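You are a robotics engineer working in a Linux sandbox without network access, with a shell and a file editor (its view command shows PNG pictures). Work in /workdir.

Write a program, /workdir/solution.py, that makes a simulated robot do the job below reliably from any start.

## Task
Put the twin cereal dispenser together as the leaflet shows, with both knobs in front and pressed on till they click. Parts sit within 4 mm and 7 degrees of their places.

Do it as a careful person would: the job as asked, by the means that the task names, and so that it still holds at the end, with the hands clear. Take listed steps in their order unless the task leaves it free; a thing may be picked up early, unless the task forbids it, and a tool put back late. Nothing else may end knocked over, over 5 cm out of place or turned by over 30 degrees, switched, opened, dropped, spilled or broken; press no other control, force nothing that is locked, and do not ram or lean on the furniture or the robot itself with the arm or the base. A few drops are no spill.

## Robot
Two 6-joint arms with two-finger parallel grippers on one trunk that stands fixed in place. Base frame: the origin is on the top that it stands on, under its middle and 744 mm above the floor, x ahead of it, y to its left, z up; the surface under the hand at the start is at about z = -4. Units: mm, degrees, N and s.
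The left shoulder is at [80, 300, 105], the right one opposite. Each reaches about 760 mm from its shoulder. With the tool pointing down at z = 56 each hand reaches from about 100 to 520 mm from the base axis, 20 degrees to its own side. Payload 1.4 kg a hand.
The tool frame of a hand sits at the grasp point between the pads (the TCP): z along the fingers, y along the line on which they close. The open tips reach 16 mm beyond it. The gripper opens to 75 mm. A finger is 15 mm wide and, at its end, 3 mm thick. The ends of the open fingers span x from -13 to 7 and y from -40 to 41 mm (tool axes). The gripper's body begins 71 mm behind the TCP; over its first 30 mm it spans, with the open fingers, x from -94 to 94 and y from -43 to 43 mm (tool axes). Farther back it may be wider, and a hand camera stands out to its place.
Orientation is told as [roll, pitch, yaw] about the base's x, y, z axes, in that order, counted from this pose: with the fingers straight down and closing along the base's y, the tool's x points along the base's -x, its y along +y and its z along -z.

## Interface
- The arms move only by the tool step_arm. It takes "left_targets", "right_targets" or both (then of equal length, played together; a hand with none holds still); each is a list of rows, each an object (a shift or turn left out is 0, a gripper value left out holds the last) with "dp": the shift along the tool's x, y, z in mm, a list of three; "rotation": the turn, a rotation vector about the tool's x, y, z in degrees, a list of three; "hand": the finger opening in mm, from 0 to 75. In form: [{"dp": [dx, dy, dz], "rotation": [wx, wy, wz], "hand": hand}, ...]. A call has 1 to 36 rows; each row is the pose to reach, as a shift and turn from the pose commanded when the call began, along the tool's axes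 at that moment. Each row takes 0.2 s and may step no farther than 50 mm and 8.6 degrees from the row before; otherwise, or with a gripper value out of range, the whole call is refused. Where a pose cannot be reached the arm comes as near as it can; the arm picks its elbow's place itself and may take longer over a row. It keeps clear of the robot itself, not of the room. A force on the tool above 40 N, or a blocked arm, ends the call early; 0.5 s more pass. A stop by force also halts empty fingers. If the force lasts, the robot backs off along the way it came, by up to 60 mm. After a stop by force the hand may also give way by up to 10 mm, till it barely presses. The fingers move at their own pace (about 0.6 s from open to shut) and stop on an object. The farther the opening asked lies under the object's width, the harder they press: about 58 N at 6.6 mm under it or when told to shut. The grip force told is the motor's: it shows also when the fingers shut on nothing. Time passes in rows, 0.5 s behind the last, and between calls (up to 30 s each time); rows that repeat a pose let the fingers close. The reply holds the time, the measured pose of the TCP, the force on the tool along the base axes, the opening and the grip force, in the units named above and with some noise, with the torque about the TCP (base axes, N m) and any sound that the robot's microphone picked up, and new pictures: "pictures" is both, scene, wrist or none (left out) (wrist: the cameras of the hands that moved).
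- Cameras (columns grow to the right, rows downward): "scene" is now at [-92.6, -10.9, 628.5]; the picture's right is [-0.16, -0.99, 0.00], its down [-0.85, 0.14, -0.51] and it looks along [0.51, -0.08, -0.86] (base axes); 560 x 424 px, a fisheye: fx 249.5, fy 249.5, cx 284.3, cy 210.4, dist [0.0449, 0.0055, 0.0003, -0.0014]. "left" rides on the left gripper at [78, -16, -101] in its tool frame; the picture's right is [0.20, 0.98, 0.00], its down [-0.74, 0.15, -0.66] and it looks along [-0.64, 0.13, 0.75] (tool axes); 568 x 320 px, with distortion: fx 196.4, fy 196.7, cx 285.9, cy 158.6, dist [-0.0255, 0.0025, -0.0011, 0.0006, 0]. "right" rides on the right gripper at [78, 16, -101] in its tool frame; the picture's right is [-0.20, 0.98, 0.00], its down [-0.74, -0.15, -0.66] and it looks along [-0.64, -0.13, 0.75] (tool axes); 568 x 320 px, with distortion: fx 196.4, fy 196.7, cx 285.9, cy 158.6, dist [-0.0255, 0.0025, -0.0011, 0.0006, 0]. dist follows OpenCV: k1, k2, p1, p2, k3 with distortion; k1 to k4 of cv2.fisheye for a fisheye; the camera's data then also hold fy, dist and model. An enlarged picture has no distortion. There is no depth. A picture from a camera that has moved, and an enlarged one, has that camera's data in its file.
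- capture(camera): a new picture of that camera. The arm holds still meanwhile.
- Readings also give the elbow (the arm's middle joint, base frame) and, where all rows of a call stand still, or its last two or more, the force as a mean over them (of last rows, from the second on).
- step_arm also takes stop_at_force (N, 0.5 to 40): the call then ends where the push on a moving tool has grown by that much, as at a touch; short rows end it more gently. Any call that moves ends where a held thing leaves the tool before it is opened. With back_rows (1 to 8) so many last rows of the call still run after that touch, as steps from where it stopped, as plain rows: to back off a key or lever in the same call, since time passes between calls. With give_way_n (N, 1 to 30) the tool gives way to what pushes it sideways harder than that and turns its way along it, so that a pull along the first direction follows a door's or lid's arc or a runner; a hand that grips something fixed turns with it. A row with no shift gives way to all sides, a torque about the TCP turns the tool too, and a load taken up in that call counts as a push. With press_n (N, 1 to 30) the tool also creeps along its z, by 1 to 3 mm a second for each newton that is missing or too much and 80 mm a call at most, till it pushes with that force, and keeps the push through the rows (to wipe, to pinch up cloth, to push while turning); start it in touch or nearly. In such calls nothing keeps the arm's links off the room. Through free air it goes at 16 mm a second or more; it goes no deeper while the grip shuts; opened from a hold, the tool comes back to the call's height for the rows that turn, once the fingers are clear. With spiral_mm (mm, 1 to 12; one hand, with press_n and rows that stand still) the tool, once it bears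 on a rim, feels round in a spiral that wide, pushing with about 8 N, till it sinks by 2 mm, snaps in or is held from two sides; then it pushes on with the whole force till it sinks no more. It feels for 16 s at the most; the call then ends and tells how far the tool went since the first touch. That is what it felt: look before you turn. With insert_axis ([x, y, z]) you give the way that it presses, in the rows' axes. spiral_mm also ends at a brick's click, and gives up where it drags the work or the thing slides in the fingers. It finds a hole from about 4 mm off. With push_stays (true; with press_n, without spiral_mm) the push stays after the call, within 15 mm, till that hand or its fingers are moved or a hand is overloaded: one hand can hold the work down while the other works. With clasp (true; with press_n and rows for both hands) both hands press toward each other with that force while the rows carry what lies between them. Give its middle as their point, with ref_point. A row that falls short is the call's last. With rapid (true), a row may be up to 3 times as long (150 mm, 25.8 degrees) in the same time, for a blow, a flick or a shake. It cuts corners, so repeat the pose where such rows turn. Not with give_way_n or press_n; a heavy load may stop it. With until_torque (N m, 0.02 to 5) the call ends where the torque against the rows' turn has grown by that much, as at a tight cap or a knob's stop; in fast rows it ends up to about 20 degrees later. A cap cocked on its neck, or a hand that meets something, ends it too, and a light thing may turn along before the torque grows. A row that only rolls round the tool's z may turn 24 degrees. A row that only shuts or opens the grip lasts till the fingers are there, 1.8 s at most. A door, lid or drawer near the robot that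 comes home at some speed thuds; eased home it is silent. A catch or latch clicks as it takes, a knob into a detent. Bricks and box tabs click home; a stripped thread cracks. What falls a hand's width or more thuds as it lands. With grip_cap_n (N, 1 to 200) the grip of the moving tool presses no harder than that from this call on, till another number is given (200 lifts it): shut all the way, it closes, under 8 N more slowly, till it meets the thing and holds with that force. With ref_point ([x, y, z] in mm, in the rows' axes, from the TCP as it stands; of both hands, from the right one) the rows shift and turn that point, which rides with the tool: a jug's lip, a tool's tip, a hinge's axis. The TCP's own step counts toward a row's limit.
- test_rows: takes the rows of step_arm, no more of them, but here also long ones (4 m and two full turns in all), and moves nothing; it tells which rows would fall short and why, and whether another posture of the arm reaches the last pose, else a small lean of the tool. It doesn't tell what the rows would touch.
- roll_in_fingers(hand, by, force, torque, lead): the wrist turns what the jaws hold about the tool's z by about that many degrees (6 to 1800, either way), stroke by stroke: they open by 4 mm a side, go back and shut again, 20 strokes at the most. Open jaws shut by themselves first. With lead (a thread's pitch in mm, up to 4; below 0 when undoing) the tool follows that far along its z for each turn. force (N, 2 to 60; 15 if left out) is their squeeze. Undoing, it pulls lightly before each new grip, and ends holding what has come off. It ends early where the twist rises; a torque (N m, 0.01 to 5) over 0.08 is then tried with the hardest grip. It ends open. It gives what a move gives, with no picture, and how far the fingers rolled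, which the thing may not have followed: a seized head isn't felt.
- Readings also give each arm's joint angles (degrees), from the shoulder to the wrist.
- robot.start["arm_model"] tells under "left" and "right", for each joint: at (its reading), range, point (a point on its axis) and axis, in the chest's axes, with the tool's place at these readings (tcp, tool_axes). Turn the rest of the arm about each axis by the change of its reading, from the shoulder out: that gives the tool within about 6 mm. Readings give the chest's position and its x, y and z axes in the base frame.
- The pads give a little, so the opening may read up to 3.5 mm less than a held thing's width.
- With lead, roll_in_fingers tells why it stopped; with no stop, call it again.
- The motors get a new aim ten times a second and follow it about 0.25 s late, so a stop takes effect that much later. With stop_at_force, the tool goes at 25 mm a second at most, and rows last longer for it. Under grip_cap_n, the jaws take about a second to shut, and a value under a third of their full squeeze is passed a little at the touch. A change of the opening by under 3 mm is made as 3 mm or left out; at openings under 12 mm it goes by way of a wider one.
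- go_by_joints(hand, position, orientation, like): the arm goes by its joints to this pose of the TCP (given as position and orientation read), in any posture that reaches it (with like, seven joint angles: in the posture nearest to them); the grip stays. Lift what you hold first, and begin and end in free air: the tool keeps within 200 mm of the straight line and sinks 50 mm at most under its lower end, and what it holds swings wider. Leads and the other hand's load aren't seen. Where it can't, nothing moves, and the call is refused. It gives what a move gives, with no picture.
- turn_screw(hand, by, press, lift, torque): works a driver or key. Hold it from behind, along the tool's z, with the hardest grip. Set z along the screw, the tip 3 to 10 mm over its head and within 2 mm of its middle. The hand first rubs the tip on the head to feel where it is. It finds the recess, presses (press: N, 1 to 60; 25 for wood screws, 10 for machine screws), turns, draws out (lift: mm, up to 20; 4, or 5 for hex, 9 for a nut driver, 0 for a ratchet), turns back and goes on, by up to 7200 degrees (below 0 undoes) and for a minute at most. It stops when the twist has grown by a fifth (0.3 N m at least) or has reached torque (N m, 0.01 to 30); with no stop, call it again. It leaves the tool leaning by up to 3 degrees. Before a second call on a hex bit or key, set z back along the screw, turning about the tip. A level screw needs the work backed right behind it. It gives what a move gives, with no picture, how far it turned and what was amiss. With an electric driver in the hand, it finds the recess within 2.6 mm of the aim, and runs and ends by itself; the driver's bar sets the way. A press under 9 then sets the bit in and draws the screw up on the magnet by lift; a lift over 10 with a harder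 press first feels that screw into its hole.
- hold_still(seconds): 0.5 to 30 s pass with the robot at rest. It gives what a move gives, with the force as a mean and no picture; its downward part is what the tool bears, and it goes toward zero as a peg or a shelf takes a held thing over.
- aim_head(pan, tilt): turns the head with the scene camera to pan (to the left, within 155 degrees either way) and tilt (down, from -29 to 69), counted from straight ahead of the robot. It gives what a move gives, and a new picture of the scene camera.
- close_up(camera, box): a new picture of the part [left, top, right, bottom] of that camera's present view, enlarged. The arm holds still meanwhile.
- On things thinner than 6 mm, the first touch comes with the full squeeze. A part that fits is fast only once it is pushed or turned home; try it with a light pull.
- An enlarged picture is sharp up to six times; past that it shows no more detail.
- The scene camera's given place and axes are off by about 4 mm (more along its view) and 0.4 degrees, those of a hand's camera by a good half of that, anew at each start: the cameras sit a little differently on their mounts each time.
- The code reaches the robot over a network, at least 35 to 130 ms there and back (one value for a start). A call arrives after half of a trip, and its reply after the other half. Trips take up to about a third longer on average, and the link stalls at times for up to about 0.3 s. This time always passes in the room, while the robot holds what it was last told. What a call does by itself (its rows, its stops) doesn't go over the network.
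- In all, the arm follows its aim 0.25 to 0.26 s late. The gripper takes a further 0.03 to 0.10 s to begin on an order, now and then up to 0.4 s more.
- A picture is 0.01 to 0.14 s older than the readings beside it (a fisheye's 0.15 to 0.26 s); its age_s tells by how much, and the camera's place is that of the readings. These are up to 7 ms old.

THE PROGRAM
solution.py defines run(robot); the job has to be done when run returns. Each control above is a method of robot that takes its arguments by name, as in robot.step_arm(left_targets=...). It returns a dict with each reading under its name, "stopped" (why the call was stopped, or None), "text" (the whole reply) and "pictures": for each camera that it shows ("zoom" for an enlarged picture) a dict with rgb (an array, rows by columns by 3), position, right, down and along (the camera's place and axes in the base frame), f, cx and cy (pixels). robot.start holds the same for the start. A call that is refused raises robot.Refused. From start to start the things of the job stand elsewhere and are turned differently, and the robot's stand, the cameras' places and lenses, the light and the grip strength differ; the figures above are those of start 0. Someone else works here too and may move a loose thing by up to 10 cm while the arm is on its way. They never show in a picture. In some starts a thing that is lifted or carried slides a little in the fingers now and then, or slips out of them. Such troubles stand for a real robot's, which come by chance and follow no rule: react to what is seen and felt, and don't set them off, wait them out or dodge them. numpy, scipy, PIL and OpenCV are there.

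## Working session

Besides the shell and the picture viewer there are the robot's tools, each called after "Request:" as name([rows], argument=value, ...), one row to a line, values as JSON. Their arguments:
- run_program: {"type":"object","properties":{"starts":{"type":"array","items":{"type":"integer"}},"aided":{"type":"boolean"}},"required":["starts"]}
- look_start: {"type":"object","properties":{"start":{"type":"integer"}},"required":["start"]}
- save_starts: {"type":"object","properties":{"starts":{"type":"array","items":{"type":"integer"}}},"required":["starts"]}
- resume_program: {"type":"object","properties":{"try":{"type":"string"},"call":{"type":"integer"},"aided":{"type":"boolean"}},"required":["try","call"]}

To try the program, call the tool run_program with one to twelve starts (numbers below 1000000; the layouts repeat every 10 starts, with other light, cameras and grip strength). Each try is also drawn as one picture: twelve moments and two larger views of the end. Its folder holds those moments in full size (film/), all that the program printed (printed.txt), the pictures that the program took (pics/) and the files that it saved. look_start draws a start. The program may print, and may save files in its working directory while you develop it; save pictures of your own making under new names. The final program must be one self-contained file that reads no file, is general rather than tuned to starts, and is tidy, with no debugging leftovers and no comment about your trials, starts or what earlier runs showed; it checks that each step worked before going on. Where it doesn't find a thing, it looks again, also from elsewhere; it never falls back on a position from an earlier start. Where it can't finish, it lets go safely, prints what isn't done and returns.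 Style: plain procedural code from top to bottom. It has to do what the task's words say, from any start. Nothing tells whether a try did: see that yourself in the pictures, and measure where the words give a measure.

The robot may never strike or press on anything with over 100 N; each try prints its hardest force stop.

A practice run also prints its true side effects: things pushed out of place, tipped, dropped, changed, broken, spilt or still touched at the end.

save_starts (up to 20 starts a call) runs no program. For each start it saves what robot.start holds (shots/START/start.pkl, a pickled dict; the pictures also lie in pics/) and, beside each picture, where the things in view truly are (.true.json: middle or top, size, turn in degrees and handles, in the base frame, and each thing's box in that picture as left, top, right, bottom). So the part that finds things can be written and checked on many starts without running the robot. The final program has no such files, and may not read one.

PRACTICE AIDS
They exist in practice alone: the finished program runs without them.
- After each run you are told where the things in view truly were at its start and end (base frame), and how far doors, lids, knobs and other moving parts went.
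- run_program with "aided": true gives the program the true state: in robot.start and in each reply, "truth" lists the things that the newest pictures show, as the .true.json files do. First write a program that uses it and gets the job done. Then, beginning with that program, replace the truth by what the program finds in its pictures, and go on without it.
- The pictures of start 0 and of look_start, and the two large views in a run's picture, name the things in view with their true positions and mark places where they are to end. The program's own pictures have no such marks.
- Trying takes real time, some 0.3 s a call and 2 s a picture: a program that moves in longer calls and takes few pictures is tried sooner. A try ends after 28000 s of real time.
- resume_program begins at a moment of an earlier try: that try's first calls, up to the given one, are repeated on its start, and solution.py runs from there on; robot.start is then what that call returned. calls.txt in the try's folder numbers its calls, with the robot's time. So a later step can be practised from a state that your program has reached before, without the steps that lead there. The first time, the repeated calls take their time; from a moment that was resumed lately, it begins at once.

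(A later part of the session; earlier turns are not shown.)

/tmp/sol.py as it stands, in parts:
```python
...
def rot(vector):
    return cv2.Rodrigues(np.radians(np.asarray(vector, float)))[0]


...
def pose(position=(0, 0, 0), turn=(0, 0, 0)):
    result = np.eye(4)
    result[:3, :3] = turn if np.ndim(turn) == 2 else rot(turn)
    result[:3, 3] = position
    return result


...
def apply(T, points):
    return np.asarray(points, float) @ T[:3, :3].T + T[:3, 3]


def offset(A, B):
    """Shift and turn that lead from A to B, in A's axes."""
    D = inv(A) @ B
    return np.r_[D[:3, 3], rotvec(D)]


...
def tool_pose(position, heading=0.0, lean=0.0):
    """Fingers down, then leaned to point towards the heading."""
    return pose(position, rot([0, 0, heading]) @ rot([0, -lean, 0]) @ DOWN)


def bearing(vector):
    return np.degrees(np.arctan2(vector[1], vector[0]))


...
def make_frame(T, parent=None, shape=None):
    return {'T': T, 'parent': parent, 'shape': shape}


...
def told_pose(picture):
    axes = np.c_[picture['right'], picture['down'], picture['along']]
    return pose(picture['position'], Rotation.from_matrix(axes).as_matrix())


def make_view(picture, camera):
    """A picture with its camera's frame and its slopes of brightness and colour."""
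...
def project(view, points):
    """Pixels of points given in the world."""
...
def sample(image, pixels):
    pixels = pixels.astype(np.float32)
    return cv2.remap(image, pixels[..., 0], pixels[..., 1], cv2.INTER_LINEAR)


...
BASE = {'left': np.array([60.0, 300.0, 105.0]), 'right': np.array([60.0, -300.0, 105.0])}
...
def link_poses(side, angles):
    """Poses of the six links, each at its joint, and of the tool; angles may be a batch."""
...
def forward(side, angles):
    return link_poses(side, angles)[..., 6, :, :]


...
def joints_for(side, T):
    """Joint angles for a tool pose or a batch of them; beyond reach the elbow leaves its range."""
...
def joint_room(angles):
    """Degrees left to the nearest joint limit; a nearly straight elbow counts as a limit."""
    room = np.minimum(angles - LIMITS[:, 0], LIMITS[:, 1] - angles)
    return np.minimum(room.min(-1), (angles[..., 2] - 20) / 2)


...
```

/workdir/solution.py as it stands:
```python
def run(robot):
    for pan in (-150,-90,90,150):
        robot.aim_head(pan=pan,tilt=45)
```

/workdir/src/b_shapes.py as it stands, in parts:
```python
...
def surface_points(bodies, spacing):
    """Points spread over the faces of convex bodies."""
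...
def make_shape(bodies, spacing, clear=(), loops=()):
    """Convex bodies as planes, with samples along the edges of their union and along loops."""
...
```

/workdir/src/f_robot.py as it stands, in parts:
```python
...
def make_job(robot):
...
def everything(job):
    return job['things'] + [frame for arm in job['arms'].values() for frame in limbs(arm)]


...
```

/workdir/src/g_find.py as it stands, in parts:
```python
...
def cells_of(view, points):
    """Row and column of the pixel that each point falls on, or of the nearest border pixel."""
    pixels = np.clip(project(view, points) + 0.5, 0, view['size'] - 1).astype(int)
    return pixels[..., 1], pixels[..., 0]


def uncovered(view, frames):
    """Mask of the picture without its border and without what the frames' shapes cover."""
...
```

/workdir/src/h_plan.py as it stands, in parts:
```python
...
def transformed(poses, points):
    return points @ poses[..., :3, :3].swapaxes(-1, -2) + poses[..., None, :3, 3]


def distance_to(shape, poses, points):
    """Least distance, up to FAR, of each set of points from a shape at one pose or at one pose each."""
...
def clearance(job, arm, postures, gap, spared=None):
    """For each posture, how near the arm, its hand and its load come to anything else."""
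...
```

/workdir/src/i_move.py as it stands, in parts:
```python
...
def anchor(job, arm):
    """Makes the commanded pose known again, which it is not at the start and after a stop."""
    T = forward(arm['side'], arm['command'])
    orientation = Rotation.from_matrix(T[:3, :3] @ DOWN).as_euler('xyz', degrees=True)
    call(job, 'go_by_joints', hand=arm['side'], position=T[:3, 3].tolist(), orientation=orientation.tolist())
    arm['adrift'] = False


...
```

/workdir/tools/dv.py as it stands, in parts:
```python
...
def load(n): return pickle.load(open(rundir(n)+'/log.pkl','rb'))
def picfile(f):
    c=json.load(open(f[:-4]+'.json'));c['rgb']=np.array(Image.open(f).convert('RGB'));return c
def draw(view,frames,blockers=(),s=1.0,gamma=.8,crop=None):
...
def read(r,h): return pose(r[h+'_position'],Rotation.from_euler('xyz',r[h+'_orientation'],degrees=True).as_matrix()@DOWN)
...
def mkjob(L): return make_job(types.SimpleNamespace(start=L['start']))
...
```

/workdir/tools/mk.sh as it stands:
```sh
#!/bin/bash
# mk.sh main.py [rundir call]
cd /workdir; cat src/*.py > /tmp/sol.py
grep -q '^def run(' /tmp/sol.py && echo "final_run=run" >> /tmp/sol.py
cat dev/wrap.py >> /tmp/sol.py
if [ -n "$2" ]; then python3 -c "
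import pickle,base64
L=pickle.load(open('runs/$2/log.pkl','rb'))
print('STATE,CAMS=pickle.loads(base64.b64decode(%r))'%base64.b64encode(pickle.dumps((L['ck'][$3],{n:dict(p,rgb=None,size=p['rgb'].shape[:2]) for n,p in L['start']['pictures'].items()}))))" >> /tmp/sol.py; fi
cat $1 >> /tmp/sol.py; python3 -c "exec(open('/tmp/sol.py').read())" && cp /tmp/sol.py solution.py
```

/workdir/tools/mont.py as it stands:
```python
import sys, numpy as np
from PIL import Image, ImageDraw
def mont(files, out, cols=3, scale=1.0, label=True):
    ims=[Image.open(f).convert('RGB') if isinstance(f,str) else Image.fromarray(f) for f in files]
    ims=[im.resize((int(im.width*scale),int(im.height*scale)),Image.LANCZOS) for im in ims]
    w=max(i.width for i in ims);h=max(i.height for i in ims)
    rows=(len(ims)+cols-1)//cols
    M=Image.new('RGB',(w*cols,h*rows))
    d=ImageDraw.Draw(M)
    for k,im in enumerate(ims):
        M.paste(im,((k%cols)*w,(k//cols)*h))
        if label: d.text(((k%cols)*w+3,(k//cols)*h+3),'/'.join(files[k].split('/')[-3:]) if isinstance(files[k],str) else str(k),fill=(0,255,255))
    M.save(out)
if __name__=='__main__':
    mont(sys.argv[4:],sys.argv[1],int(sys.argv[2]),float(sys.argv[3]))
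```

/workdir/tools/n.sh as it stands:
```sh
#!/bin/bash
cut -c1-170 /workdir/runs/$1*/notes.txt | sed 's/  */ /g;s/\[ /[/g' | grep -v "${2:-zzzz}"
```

View /workdir/v/a.png

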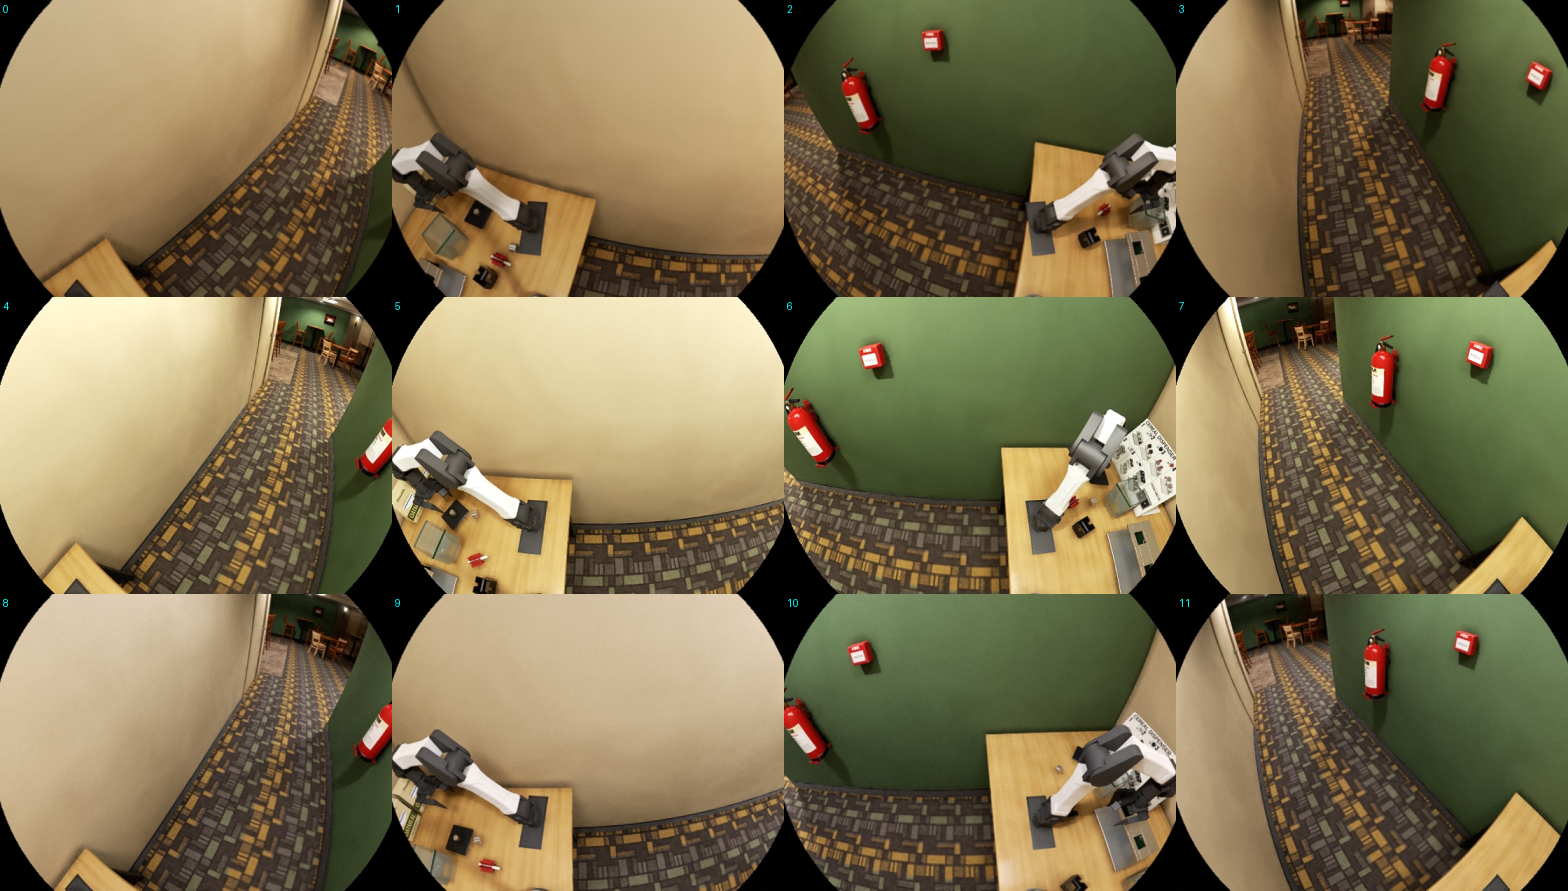

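```bash
cd /workdir && cat >> src/g_find.py <<'E'


def clearest_line(job, views, T, offsets, span):
    """Of the lines along a pose's y at these offsets along its x: the best edge's strength and offset."""
    points = apply(T, box(offsets, np.linspace(*span, 60), (0,))).reshape(len(offsets), 60, 3)
    strength = 0
    for view in views:
        pixels = project(view, points)
        run = np.gradient(pixels, axis=1)
        run /= norm(run, axis=2, keepdims=True) + 1e-9
        gx, gy = (sample(slope, pixels) for slope in view['slopes'])
        across = norm(gx * run[..., 1:] - gy * run[..., :1], axis=2)
        power = np.clip(across - 3 * norm(gx * run[..., :1] + gy * run[..., 1:], axis=2), 0, None)
        ahead = (points - view['position']) @ view['along'] > 0.5 * norm(points - view['position'], axis=2)
        strength = strength + (ahead * view['free'][cells_of(view, points)] * power ** 2 / (power ** 2 + 0.03 ** 2)).sum(1)
    return strength.max(), offsets[strength.argmax()]


def table_outline(job, views):
    """The table's heading as a pose, and in its axes the near, right and left edge."""
    views = [dict(view, free=uncovered(view, everything(job))) for view in views]
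    (_, near), heading = max((clearest_line(job, views, pose(turn=[0, 0, heading]), np.arange(-250, 0, 2), (-450, 600)), heading)
                             for heading in np.arange(-30, 30, 0.4))
    right, left = (clearest_line(job, views, pose(turn=[0, 0, heading + 90]), sign * np.arange(420, 1100, 2), (-near - 500, -near))[1]
                   for sign in (-1, 1))
    return pose(turn=[0, 0, heading]), near, right, left
E
python3 - <<'E'
exec(open('tools/dv.py').read())
for s in (2,3,4,5,8,9):
    st=pickle.load(open(f'shots/{s}/start.pkl','rb'));job=make_job(types.SimpleNamespace(start=st))
    fs=sorted(glob.glob(f'runs/013_start{s}/pics/*_scene.png'))[2:4]
    V=[make_view(p,make_frame(pose([0,0,4])@told_pose(p))) for p in map(picfile,fs)]
    t0=time.time();T,near,right,left=table_outline(job,V)
    tr=json.load(open(glob.glob(f'shots/{s}/pics/*scene*.true.json')[0]))['things']
    loc=lambda p:(apply(inv(T),p)-[near,right,0])[:2].round().astype(int).tolist()
    print(s,round(bearing(T[:,0]),1),near,right,left,left-right,'%.1fs'%(time.time()-t0),[(t['name'].split()[-1],loc(t['centre']),round(t['yaw']+90-bearing(T[:,0]))) for t in tr[:1]+tr[11:]],'base',loc(BASE['right']),'maxx',max(loc(t['centre'])[0] for t in tr[:11]))
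    if s in(2,3):
        q={2:[18.5,-56.9,111.2,67.9,-11,-57],3:[39.4,-67.1,78.4,23.1,-26,56]}[s];a=job['arms']['right'];Ls=link_poses('right',np.array(q))
        print('   contact',[min(loc(p)[1] for p in apply(Ls[k],a['links'][k]['shape']['corners'])) for k in (1,2)])
E
tools/n.sh 012_start2 'glide\|best_fit\|camfit' | sed -n 9,60p; python3 -c "
exec(open('tools/dv.py').read())
L=load((12,2))
for n,c,k,r,st in L['log'][137:143]: print(n,c,len(k.get('left_targets',[])),r.get('time'),r.get('left_position'),r.get('left_finger_gap'),r.get('left_grip_force'))"
```

```text
2 -14.0 -72 -462 784 1246 0.8s [('stand', [429, 614], 8), ('box', [781, 252], -1), ('box', [778, 102], -1), ('leaflet', [717, 939], 2)] base [203, 185] maxx 522
   contact [17, 1]
3 -0.4 -74 -514 712 1226 0.8s [('stand', [485, 603], -3), ('box', [780, 249], -1), ('box', [779, 99], -1), ('leaflet', [728, 986], -4)] base [136, 214] maxx 516
   contact [11, -20]
4 -11.6 -72 -500 754 1254 0.9s [('stand', [495, 619], 11), ('box', [780, 263], 0), ('box', [780, 113], 0), ('leaflet', [659, 1012], -2)] base [191, 218] maxx 599
5 8.0 -62 -590 650 1240 0.8s [('stand', [470, 630], 5), ('leaflet', [702, 977], 5), ('box', [787, 268], 1), ('box', [790, 118], 1)] base [80, 285] maxx 549
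8 -14.0 -76 -486 764 1250 0.8s [('stand', [436, 613], 4), ('box', [776, 255], -1), ('box', [773, 105], -1)] base [207, 209] maxx 576
9 3.2 -104 -450 796 1246 0.8s [('stand', [505, 616], 1), ('box', [780, 110], 0), ('box', [779, 260], 0), ('leaflet', [718, 877], 6)] base [147, 147] maxx 505
40 91s CHECKPOINT chute
51 91s plan chute left 13.12 22.17 25.00 [233. 220.] [383. 125. 95.]
54 98s measure chute True 0.53 d [0.5 -0.1 0. 0. 0. -0.1] l[1.9 -0.8 -0.4 -0.3 0.5 -0.2]
56 102s measure chute True 0.62 d [-0.3 0.1 0. 0. 0. -0.1] l[0.5 -0.1 0.6 -0.1 -0.1 0.5]
59 108s measure chute True 0.60 d [-0.1 0.5 0. 0. 0. -0.2] l[-0.1 0.8 -0.1 0.1 0.1 0.1]
60 110s gap 0 57.40
62 113s measure chute True 0.59 d [-0.7 0.4 0.1 0.5 0.4 0.1] l[-0.3 0.9 -1.1 0. 0.2 -0.1]
64 120s measure chute True 0.57 d [0.4 0. -0.1 0.1 -0.2 0. ] l[0.1 -3.4 -0.8 0.2 -0. 0.1]
66 122s measure chute True 0.59 d [-0.3 0. 0.1 0. 0.1 0.1] l[0. -0. 0.2 -0.1 -0. 0. ]
66 122s line_up chute [-0.55 1.1 6.84 0.09 -0.1 0.25]
75 139s measure chute True 0.59 d [2.3 -0.4 -4.3 -0.6 -2.5 -0.1] l[0.1 -0.1 0.2 0. -0. 0. ]
75 139s line_up chute [2.75 -0.21 -3.57 -0.64 -2.73 0. ]
81 150s measure chute True 0.58 d [-0.4 -0.3 0.2 -0.1 0.1 -0.3] l[-0.3 0.3 -0.2 -0. -0. -0.2]
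81 150s line_up chute [0.43 0.18 0.92 0.02 -0.25 -0.02]
81 150s CHECKPOINT lined
82 154s down chute [0.07 0.51 1.54 -0.34 -0.77 -0.08] [0.3 -0.7 3.3]
83 154s measure chute True 0.57 d [-0.1 -0.1 -0.4 -0.2 0.4 0.1] l[0.2 -0.5 0.1 0. -0. 0.1]
83 154s short 0.96
85 156s gap 70.00 70.10
87 159s measure chute True 0.63 d [-0.5 -0.3 -0.2 0.3 0.7 -0.1] l[-0.3 1. 0.1 -0.1 0. -0.2]
87 159s seated chute [-0.87 0.23 0.76 -0.23 0.3 -0.23]
87 159s CHECKPOINT chute
98 164s plan chute left 12.87 14.85 12.50 [188. -78.] [240. 175. 0.]
102 178s measure chute True 0.52 d [-0. 0.3 0. 0. 0. -0.1] l[-0.4 1.5 4.8 -0.7 -0.1 -0.1]
105 185s measure chute True 0.56 d [0.3 0.1 0. 0. 0. 0.1] l[0.8 -0.6 -0.5 0.1 0.1 0.3]
108 191s measure chute True 0.55 d [0.1 0.4 0. 0. 0. 0.1] l[-0.1 0.6 -0.5 0.1 0. 0. ]
109 193s gap 0 57.40
111 196s measure chute True 0.55 d [-0.9 0.1 0.8 0. 0.5 -0. ] l[0.5 -1. 0.7 -0.1 0.2 -0. ]
113 203s measure chute True 0.44 d [1.3 -0. -0.7 -0.1 -0.4 0.2] l[-0.5 -0.5 -1.3 0.3 -0.5 -0. ]
117 210s gap 70.00 70.40
118 213s CHECKPOINT chute
129 218s plan chute left 12.84 22.17 25.00 [239. 176.] [368. -4. 95.]
132 225s measure chute True 0.53 d [0.6 0.3 0. 0. 0. -0.1] l[0.2 0.7 0.7 -0.1 0.1 -0.2]
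134 228s measure chute True 0.63 d [-0.2 -0.2 0. 0. 0. 0.1] l[0.3 -0.7 0.1 0.1 -0. 0.2]
138 238s measure chute True 0.59 d [-1.1 -0.4 0. 0. 0. -0.1] l[0.9 0. -0.2 -0. 0. 0.1]
139 240s gap 0 57.40
141 243s measure chute True 0.56 d [-0.1 -0.1 0.1 -0.2 0.2 -0.1] l[-0.6 0.3 0.1 -0.1 0.1 -0.3]
142 246s REPLY step_arm stopped in row 10 (left hand): the held thing left the tool; the commanded pose is now the measured one {'heard': 'thud'}
142 246s SETBACK the left arm stopped: stopped in row 10 (left hand): the held thing left the tool; the commanded pose is now the measured one
144 249s CHECKPOINT chute
206 330s SETBACK no loose chute is to be seen
208 333s CHECKPOINT chute
229 347s REPLY step_arm stopped in row 35 (right hand): the arm was blocked (forearm on something outside); the commanded pose is now the measured one {}
229 347s SETBACK the right arm stopped: stopped in row 35 (right hand): the arm was blocked (forearm on something outside); the commanded pose is now the measured one
232 351s gap 75 75.00
232 351s SETBACK final the right arm does not reach far enough
235 355s gap 75 75.00
236 356s REPLY step_arm stopped in row 3 (right hand): the arm was blocked (forearm on something outside); the commanded pose is now the measured one {}
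236 356s real 412 cpu 63
138 close_up 0 None None None None
139 step_arm 2 240.4 [242.7, 177.4, 45.6] 57.4 56.3
140 step_arm 10 243.0 [243.2, 176.8, 93.2] 57.4 55.8
141 close_up 0 None None None None
142 step_arm 36 246.1 [238.8, 129.5, 217.4] 0.0 43.2
143 hold_still 0 247.7 [239.2, 129.7, 217.2] 0.0 43.5
```

```bash
cd /workdir && cat > dev/m4.py <<'E'
def dev_run(robot):
    job=make_job(robot);arm=job['arms']['left'];anchor(job,arm);rng=np.random.default_rng(0);out=[]
    while len(out)<500:
        r,a,z,h,l=rng.uniform((70,-110,15,-120,-15),(300,110,140,120,60))
        q=joints_for('left',tool_pose(BASE['left']*[1,1,0]+rot([0,0,a])@[r,0,z],a+h,l))
        if joint_room(q)<4 or abs(q[4])>75: continue
        c=clearance(dict(job,fixtures=[]),arm,q,55)[0]
        if c<0 or (c>30 and r>230): continue
        ch=[offset(forward('left',arm['command']),T) for T in forward('left',np.linspace(arm['command'],q,13)[1:])]
        try: t=robot.test_rows(left_targets=[{'dp':x[:3].tolist(),'rotation':x[3:].tolist()} for x in ch])['text']
        except robot.Refused as e: t='REFUSED '+str(e)
        out.append((q,t))
    pickle.dump(out,open('self.pkl','wb'))
E
tools/mk.sh dev/m4.py
```

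```text
(no output)
```

Request:
run_program(starts=[1], aided=true)

```text
start 1: the program ran to its end; ended at 36 s after 501 calls; force stops 0; side effects: none; picture: runs/014_start1/film.png
truly, at the start (base frame, mm): dispenser stand middle [370.0, 101.0, 51.0], turned -86.0 degrees; dispenser chute middle [172.0, 202.0, 25.0], turned -105.0 degrees; paddle wheel middle [248.0, 323.0, 15.0], turned -106.0 degrees; cereal hopper middle [398.0, 322.0, 69.0], turned -88.0 degrees; hopper lid middle [380.0, 520.0, 11.0], turned -95.0 degrees; dispenser chute middle [226.0, -50.0, 25.0], turned -79.0 degrees; paddle wheel middle [269.0, -184.0, 15.0], turned -116.0 degrees; cereal hopper middle [451.0, -122.0, 69.0], turned -84.0 degrees; hopper lid middle [517.0, -274.0, 11.0], turned -57.0 degrees; dispenser knob middle [128.0, 442.0, 11.0], turned -88.0 degrees; dispenser knob middle [393.0, -330.0, 11.0], turned -89.0 degrees; cereal dispenser leaflet middle [634.0, 403.0, 127.0], turned -87.0 degrees; oatmeal box middle [733.0, -233.0, 79.0], turned -88.0 degrees; oatmeal box middle [739.0, -383.0, 79.0], turned -88.0 degrees
truly, at the end (base frame, mm): dispenser stand middle [370.0, 101.0, 51.0], turned -86.0 degrees; dispenser chute middle [172.0, 202.0, 25.0], turned -105.0 degrees; paddle wheel middle [248.0, 323.0, 15.0], turned -106.0 degrees; cereal hopper middle [398.0, 322.0, 69.0], turned -88.0 degrees; hopper lid middle [380.0, 520.0, 11.0], turned -95.0 degrees; dispenser chute middle [226.0, -50.0, 25.0], turned -79.0 degrees; paddle wheel middle [269.0, -184.0, 15.0], turned -116.0 degrees; cereal hopper middle [451.0, -122.0, 69.0], turned -84.0 degrees; hopper lid middle [517.0, -274.0, 11.0], turned -57.0 degrees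; dispenser knob middle [128.0, 442.0, 11.0], turned -88.0 degrees; dispenser knob middle [393.0, -330.0, 11.0], turned -89.0 degrees; cereal dispenser leaflet middle [634.0, 403.0, 127.0], turned -87.0 degrees; oatmeal box middle [733.0, -233.0, 79.0], turned -88.0 degrees; oatmeal box middle [739.0, -383.0, 79.0], turned -88.0 degrees
1 1s real 57 cpu 3
```

```bash
cd /workdir && python3 - <<'E'
exec(open('tools/dv.py').read())
import collections
D=pickle.load(open('runs/014_start1/self.pkl','rb'))
C=collections.Counter(re.sub(r'[-\d.]+(, [-\d.]+)*','#',t)[:330] for q,t in D)
for t,n in C.most_common(6): print(n,repr(t))
E
```

```text
435 'every row is in reach'
29 "left hand would fall short: row # (row #: the arm would meet the robot's body; short by # mm and # degrees; no clear posture reaches the last pose from here; it does with the tool turned by [#] degrees about the base axes)"
15 'left hand would fall short: row # (row #: joint # at its end (# is at the shoulder); short by # mm and # degrees; another posture of the arm reaches the last pose)'
13 "left hand would fall short: row # (row #: the arm would meet the robot's body; short by # mm and # degrees; no clear posture reaches the last pose from here)"
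7 "left hand would fall short: row # (row #: the arm would meet the robot's body; short by # mm and # degrees; another posture of the arm reaches the last pose)"
1 'left hand would fall short: row # (row #: joint # at its end (# is at the shoulder); short by # mm and # degrees; no clear posture reaches the last pose from here; it does with the tool turned by [#] degrees about the base axes)'
```

```bash
cd /workdir && python3 - <<'E'
exec(open('tools/dv.py').read())
D=pickle.load(open('runs/014_start1/self.pkl','rb'));job=mkjob(load(14));arm=job['arms']['left']
Q=np.array([q for q,t in D]);bad=np.array(["robot's body" in t for q,t in D]);Ls=link_poses('left',Q)
rad=norm(Ls[:,4,:2,3]-BASE['left'][:2],axis=1)
B=arm['hand']['shape']['bodies']
F=[]
for b in B+[np.vstack([f['shape']['corners']+[0,s*30,0] for f,s in zip(arm['fingers'],(1,-1))])]:
    P=transformed(Ls[:,6],surface_points([b],8));F.append((norm(P[...,:2]-BASE['left'][:2],axis=2)).min(1))
F=np.array(F).T
hand=transformed(Ls[:,6],arm['hand']['shape']['surface'])
d=np.min([distance_to(arm['links'][k]['shape'],Ls[:,k],hand) for k in(0,1)],axis=0)
for i in np.flatnonzero(bad)[np.argsort(-d[bad])][:24]: print(Q[i].round().astype(int),int(rad[i]),F[i].astype(int),int(d[i]),re.findall(r'row (\d+):|short by ([\d.]+)',D[i][1])[:2])
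for lo in range(0,45,5): m=(d>=lo)&(d<lo+5);print(lo,m.sum(),bad[m].sum())
print([(q.round().astype(int).tolist(),re.findall(r'joint (\d)',t)) for q,t in D if 'at its end' in t][:8])
from collections import Counter
for lo in range(60,200,10): m=(rad>=lo)&(rad<lo+10);print(lo,m.sum(),bad[m].sum(),end=' | ')
E
```

```text
[-112  -18  146   17  -30  -36] 209 [ 174  186  240  164  197] 40 [('10', ''), ('', '16.0')]
[-93   3 126  41  11  49] 274 [ 185  214  290  236  212] 40 [('11', ''), ('', '30.0')]
[-104   15  111   53   -1  -38] 321 [ 229  250  337  289  246] 40 [('10', ''), ('', '33.0')]
[-132  -24  131   78  -10   65] 157 [ 126   94  150  122   84] 40 [('11', ''), ('', '24.0')]
[-78   4 119  55 -19 -85] 279 [ 278  229  269  246  219] 40 [('12', ''), ('', '17.0')]
[-86 -19 138  66   8 -57] 172 [ 146   98  169  135   89] 40 [('12', ''), ('', '18.0')]
[ 99 -26 136  74  17 103] 150 [ 153   97  129  115   87] 40 [('12', ''), ('', '6.0')]
[-89   7 121  54  -3  53] 278 [ 191  203  281  243  195] 40 [('12', ''), ('', '30.0')]
[  91  -23  144   63  -26 -100] 153 [ 154  102  137  119   92] 40 [('12', ''), ('', '28.0')]
[-105   -9  133   56    1   96] 214 [ 217  163  196  182  153] 40 [('11', ''), ('', '32.0')]
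[-84  -2 137  29 -43 -67] 248 [ 243  206  253  210  205] 40 [('12', ''), ('', '24.0')]
[-91 -13 139  27  -2  -4] 227 [ 124  213  274  181  224] 40 [('12', ''), ('', '38.0')]
[-119  -18  138   61  -48  -91] 180 [ 180  131  170  148  125] 40 [('11', ''), ('', '20.0')]
[-114    4  125   60   -6   34] 254 [ 125  168  259  212  162] 40 [('9', ''), ('', '6.0')]
[-102  -11  128   67  -12 -105] 210 [ 215  154  186  175  144] 40 [('12', ''), ('', '12.0')]
[-119  -11  145   20  -45  -57] 218 [ 209  184  231  178  188] 40 [('10', ''), ('', '22.0')]
[-94   9 118  57   5 -55] 287 [ 241  211  287  251  203] 40 [('10', ''), ('', '14.0')]
[-103    8  118   57   -1   14] 286 [ 133  220  309  252  221] 40 [('10', ''), ('', '8.0')]
[-102    2  114   74   -7   36] 261 [ 136  174  264  218  167] 40 [('12', ''), ('', '6.0')]
[-101   -2  125   59    1  -21] 245 [ 122  174  264  212  173] 40 [('11', ''), ('', '30.0')]
[-102  -30  156   10   -1   -1] 174 [ 108  187  227  124  203] 40 [('10', ''), ('', '8.0')]
[-127  -18  138   66  -13   64] 172 [ 135  106  163  136   96] 40 [('10', ''), ('', '15.0')]
[-124  -30  152   33  -55  -61] 157 [ 156  127  166  119  133] 40 [('12', ''), ('', '10.0')]
[-106  -10  138   55   14   98] 200 [ 201  150  182  167  140] 40 [('10', ''), ('', '9.0')]
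0 0 0
5 10 3
10 21 7
15 25 5
20 23 1
25 22 2
30 32 3
35 27 4
40 340 24
[([115, 1, 129, 54, 10, -70], ['6']), ([-98, -19, 126, 72, -1, 105], ['6']), ([108, -13, 137, 54, 12, -98], ['6']), ([115, -21, 121, 79, 1, -93], ['6']), ([-110, -16, 132, 67, 8, 113], ['6']), ([115, -25, 148, 56, 8, -92], ['6']), ([97, -11, 115, 84, -23, -110], ['6']), ([125, -21, 148, 54, 8, -88], ['6'])]
60 0 0 | 70 0 0 | 80 2 1 | 90 4 1 | 100 5 0 | 110 8 3 | 120 18 2 | 130 23 4 | 140 26 3 | 150 42 8 | 160 41 1 | 170 43 3 | 180 40 1 | 190 45 2 | 
```

```bash
cd /workdir && python3 - <<'E'
exec(open('tools/dv.py').read())
D=pickle.load(open('runs/014_start1/self.pkl','rb'));job=mkjob(load(14));arm=job['arms']['left']
Q=np.array([q for q,t in D]);bad=np.array(["robot's body" in t for q,t in D]);Ls=link_poses('left',Q)
hand=transformed(Ls[:,6],np.vstack([arm['hand']['shape']['surface']]+[f['shape']['surface']+[0,s*37.5,0] for f,s in zip(arm['fingers'],(1,-1))]))
plate=make_frame(np.eye(4),None,make_shape([box((24,96),(200,400),(0,20))],6));mast=job['fixtures'][0]
d=np.array([distance_to(arm['links'][k]['shape'],Ls[:,k],hand) for k in(0,1)]+[distance_to(f['shape'],np.eye(4),hand) for f in (plate,mast)]).T
for i in np.flatnonzero(bad)[np.argsort(-d[bad].min(1))][:16]: print(Q[i].round().astype(int),d[i].astype(int),re.findall(r'row (\d+):.*short by ([\d.]+)',D[i][1]))
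for k in range(4):
    print(k,[(lo,int(m.sum()),int(bad[m].sum())) for lo in range(-5,40,5) for m in [(d.argmin(1)==k)&(d.min(1)>=lo)&(d.min(1)<lo+5)]])
p=picfile(sorted(glob.glob('runs/013_start2/pics/*_scene.png'))[2]);p2=picfile(sorted(glob.glob('runs/013_start9/pics/*_scene.png'))[3])
pl2=dict(plate,T=pose([0,-600,0]))
mont([draw(make_view(p,make_frame(told_pose(p))),[pl2],s=3,crop=(400,400)),draw(make_view(p2,make_frame(told_pose(p2))),[plate],s=3,crop=(400,400))],'v/a.png',2)
E
```

```text
[ 99 -26 136  74  17 103] [ 27  31  35  40] [('12', '6.0')]
[-127  -18  138   66  -13   64] [ 40  28  24  36] [('10', '15.0')]
[-132  -24  131   78  -10   65] [ 28  23  40  40] [('11', '24.0')]
[ 45 -31 155  23  16  24] [ 22  28  22  40] [('12', '8.0')]
[-38 -42 160  37  37  52] [ 22  19  19  40] [('12', '3.0')]
[-86 -19 138  66   8 -57] [ 33  27  22  15] [('12', '18.0')]
[ 53 -33 154  48 -43 -76] [ 31  14  20  40] [('12', '15.0')]
[134 -21 143  68  39 106] [ 28  14  14  40] [('12', '7.0')]
[ 70 -56 165  19  -8  -6] [ 19  37  14  40] [('12', '14.0')]
[-59 -22 140  68  11 -60] [ 22  11  25  40] [('11', '5.0')]
[-89 -27 144  55   7  45] [ 27  12  11  13] [('12', '16.0')]
[-115  -68  166   29  -30  -21] [ 18  28  11  38] [('10', '7.0')]
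[-43 -54 157  28  29  24] [ 10  18  39  40] [('11', '11.0')]
[-76 -31 143  66  26  86] [ 17   9  18  30] [('12', '28.0')]
[128 -49 164  39  48  57] [ 12  14   9  40] [('11', '12.0')]
[-69 -50 164  19  -2  -2] [  9  34   9  33] [('11', '5.0')]
0 [(-5, 0, 0), (0, 2, 1), (5, 5, 1), (10, 4, 1), (15, 2, 0), (20, 7, 1), (25, 8, 1), (30, 7, 0), (35, 8, 0)]
1 [(-5, 0, 0), (0, 4, 1), (5, 16, 4), (10, 16, 3), (15, 22, 0), (20, 20, 1), (25, 18, 0), (30, 16, 0), (35, 8, 0)]
2 [(-5, 0, 0), (0, 1, 0), (5, 3, 3), (10, 5, 3), (15, 3, 1), (20, 4, 1), (25, 4, 0), (30, 2, 0), (35, 4, 0)]
3 [(-5, 14, 1), (0, 5, 1), (5, 11, 1), (10, 4, 0), (15, 2, 1), (20, 6, 0), (25, 5, 0), (30, 2, 0), (35, 3, 0)]
```

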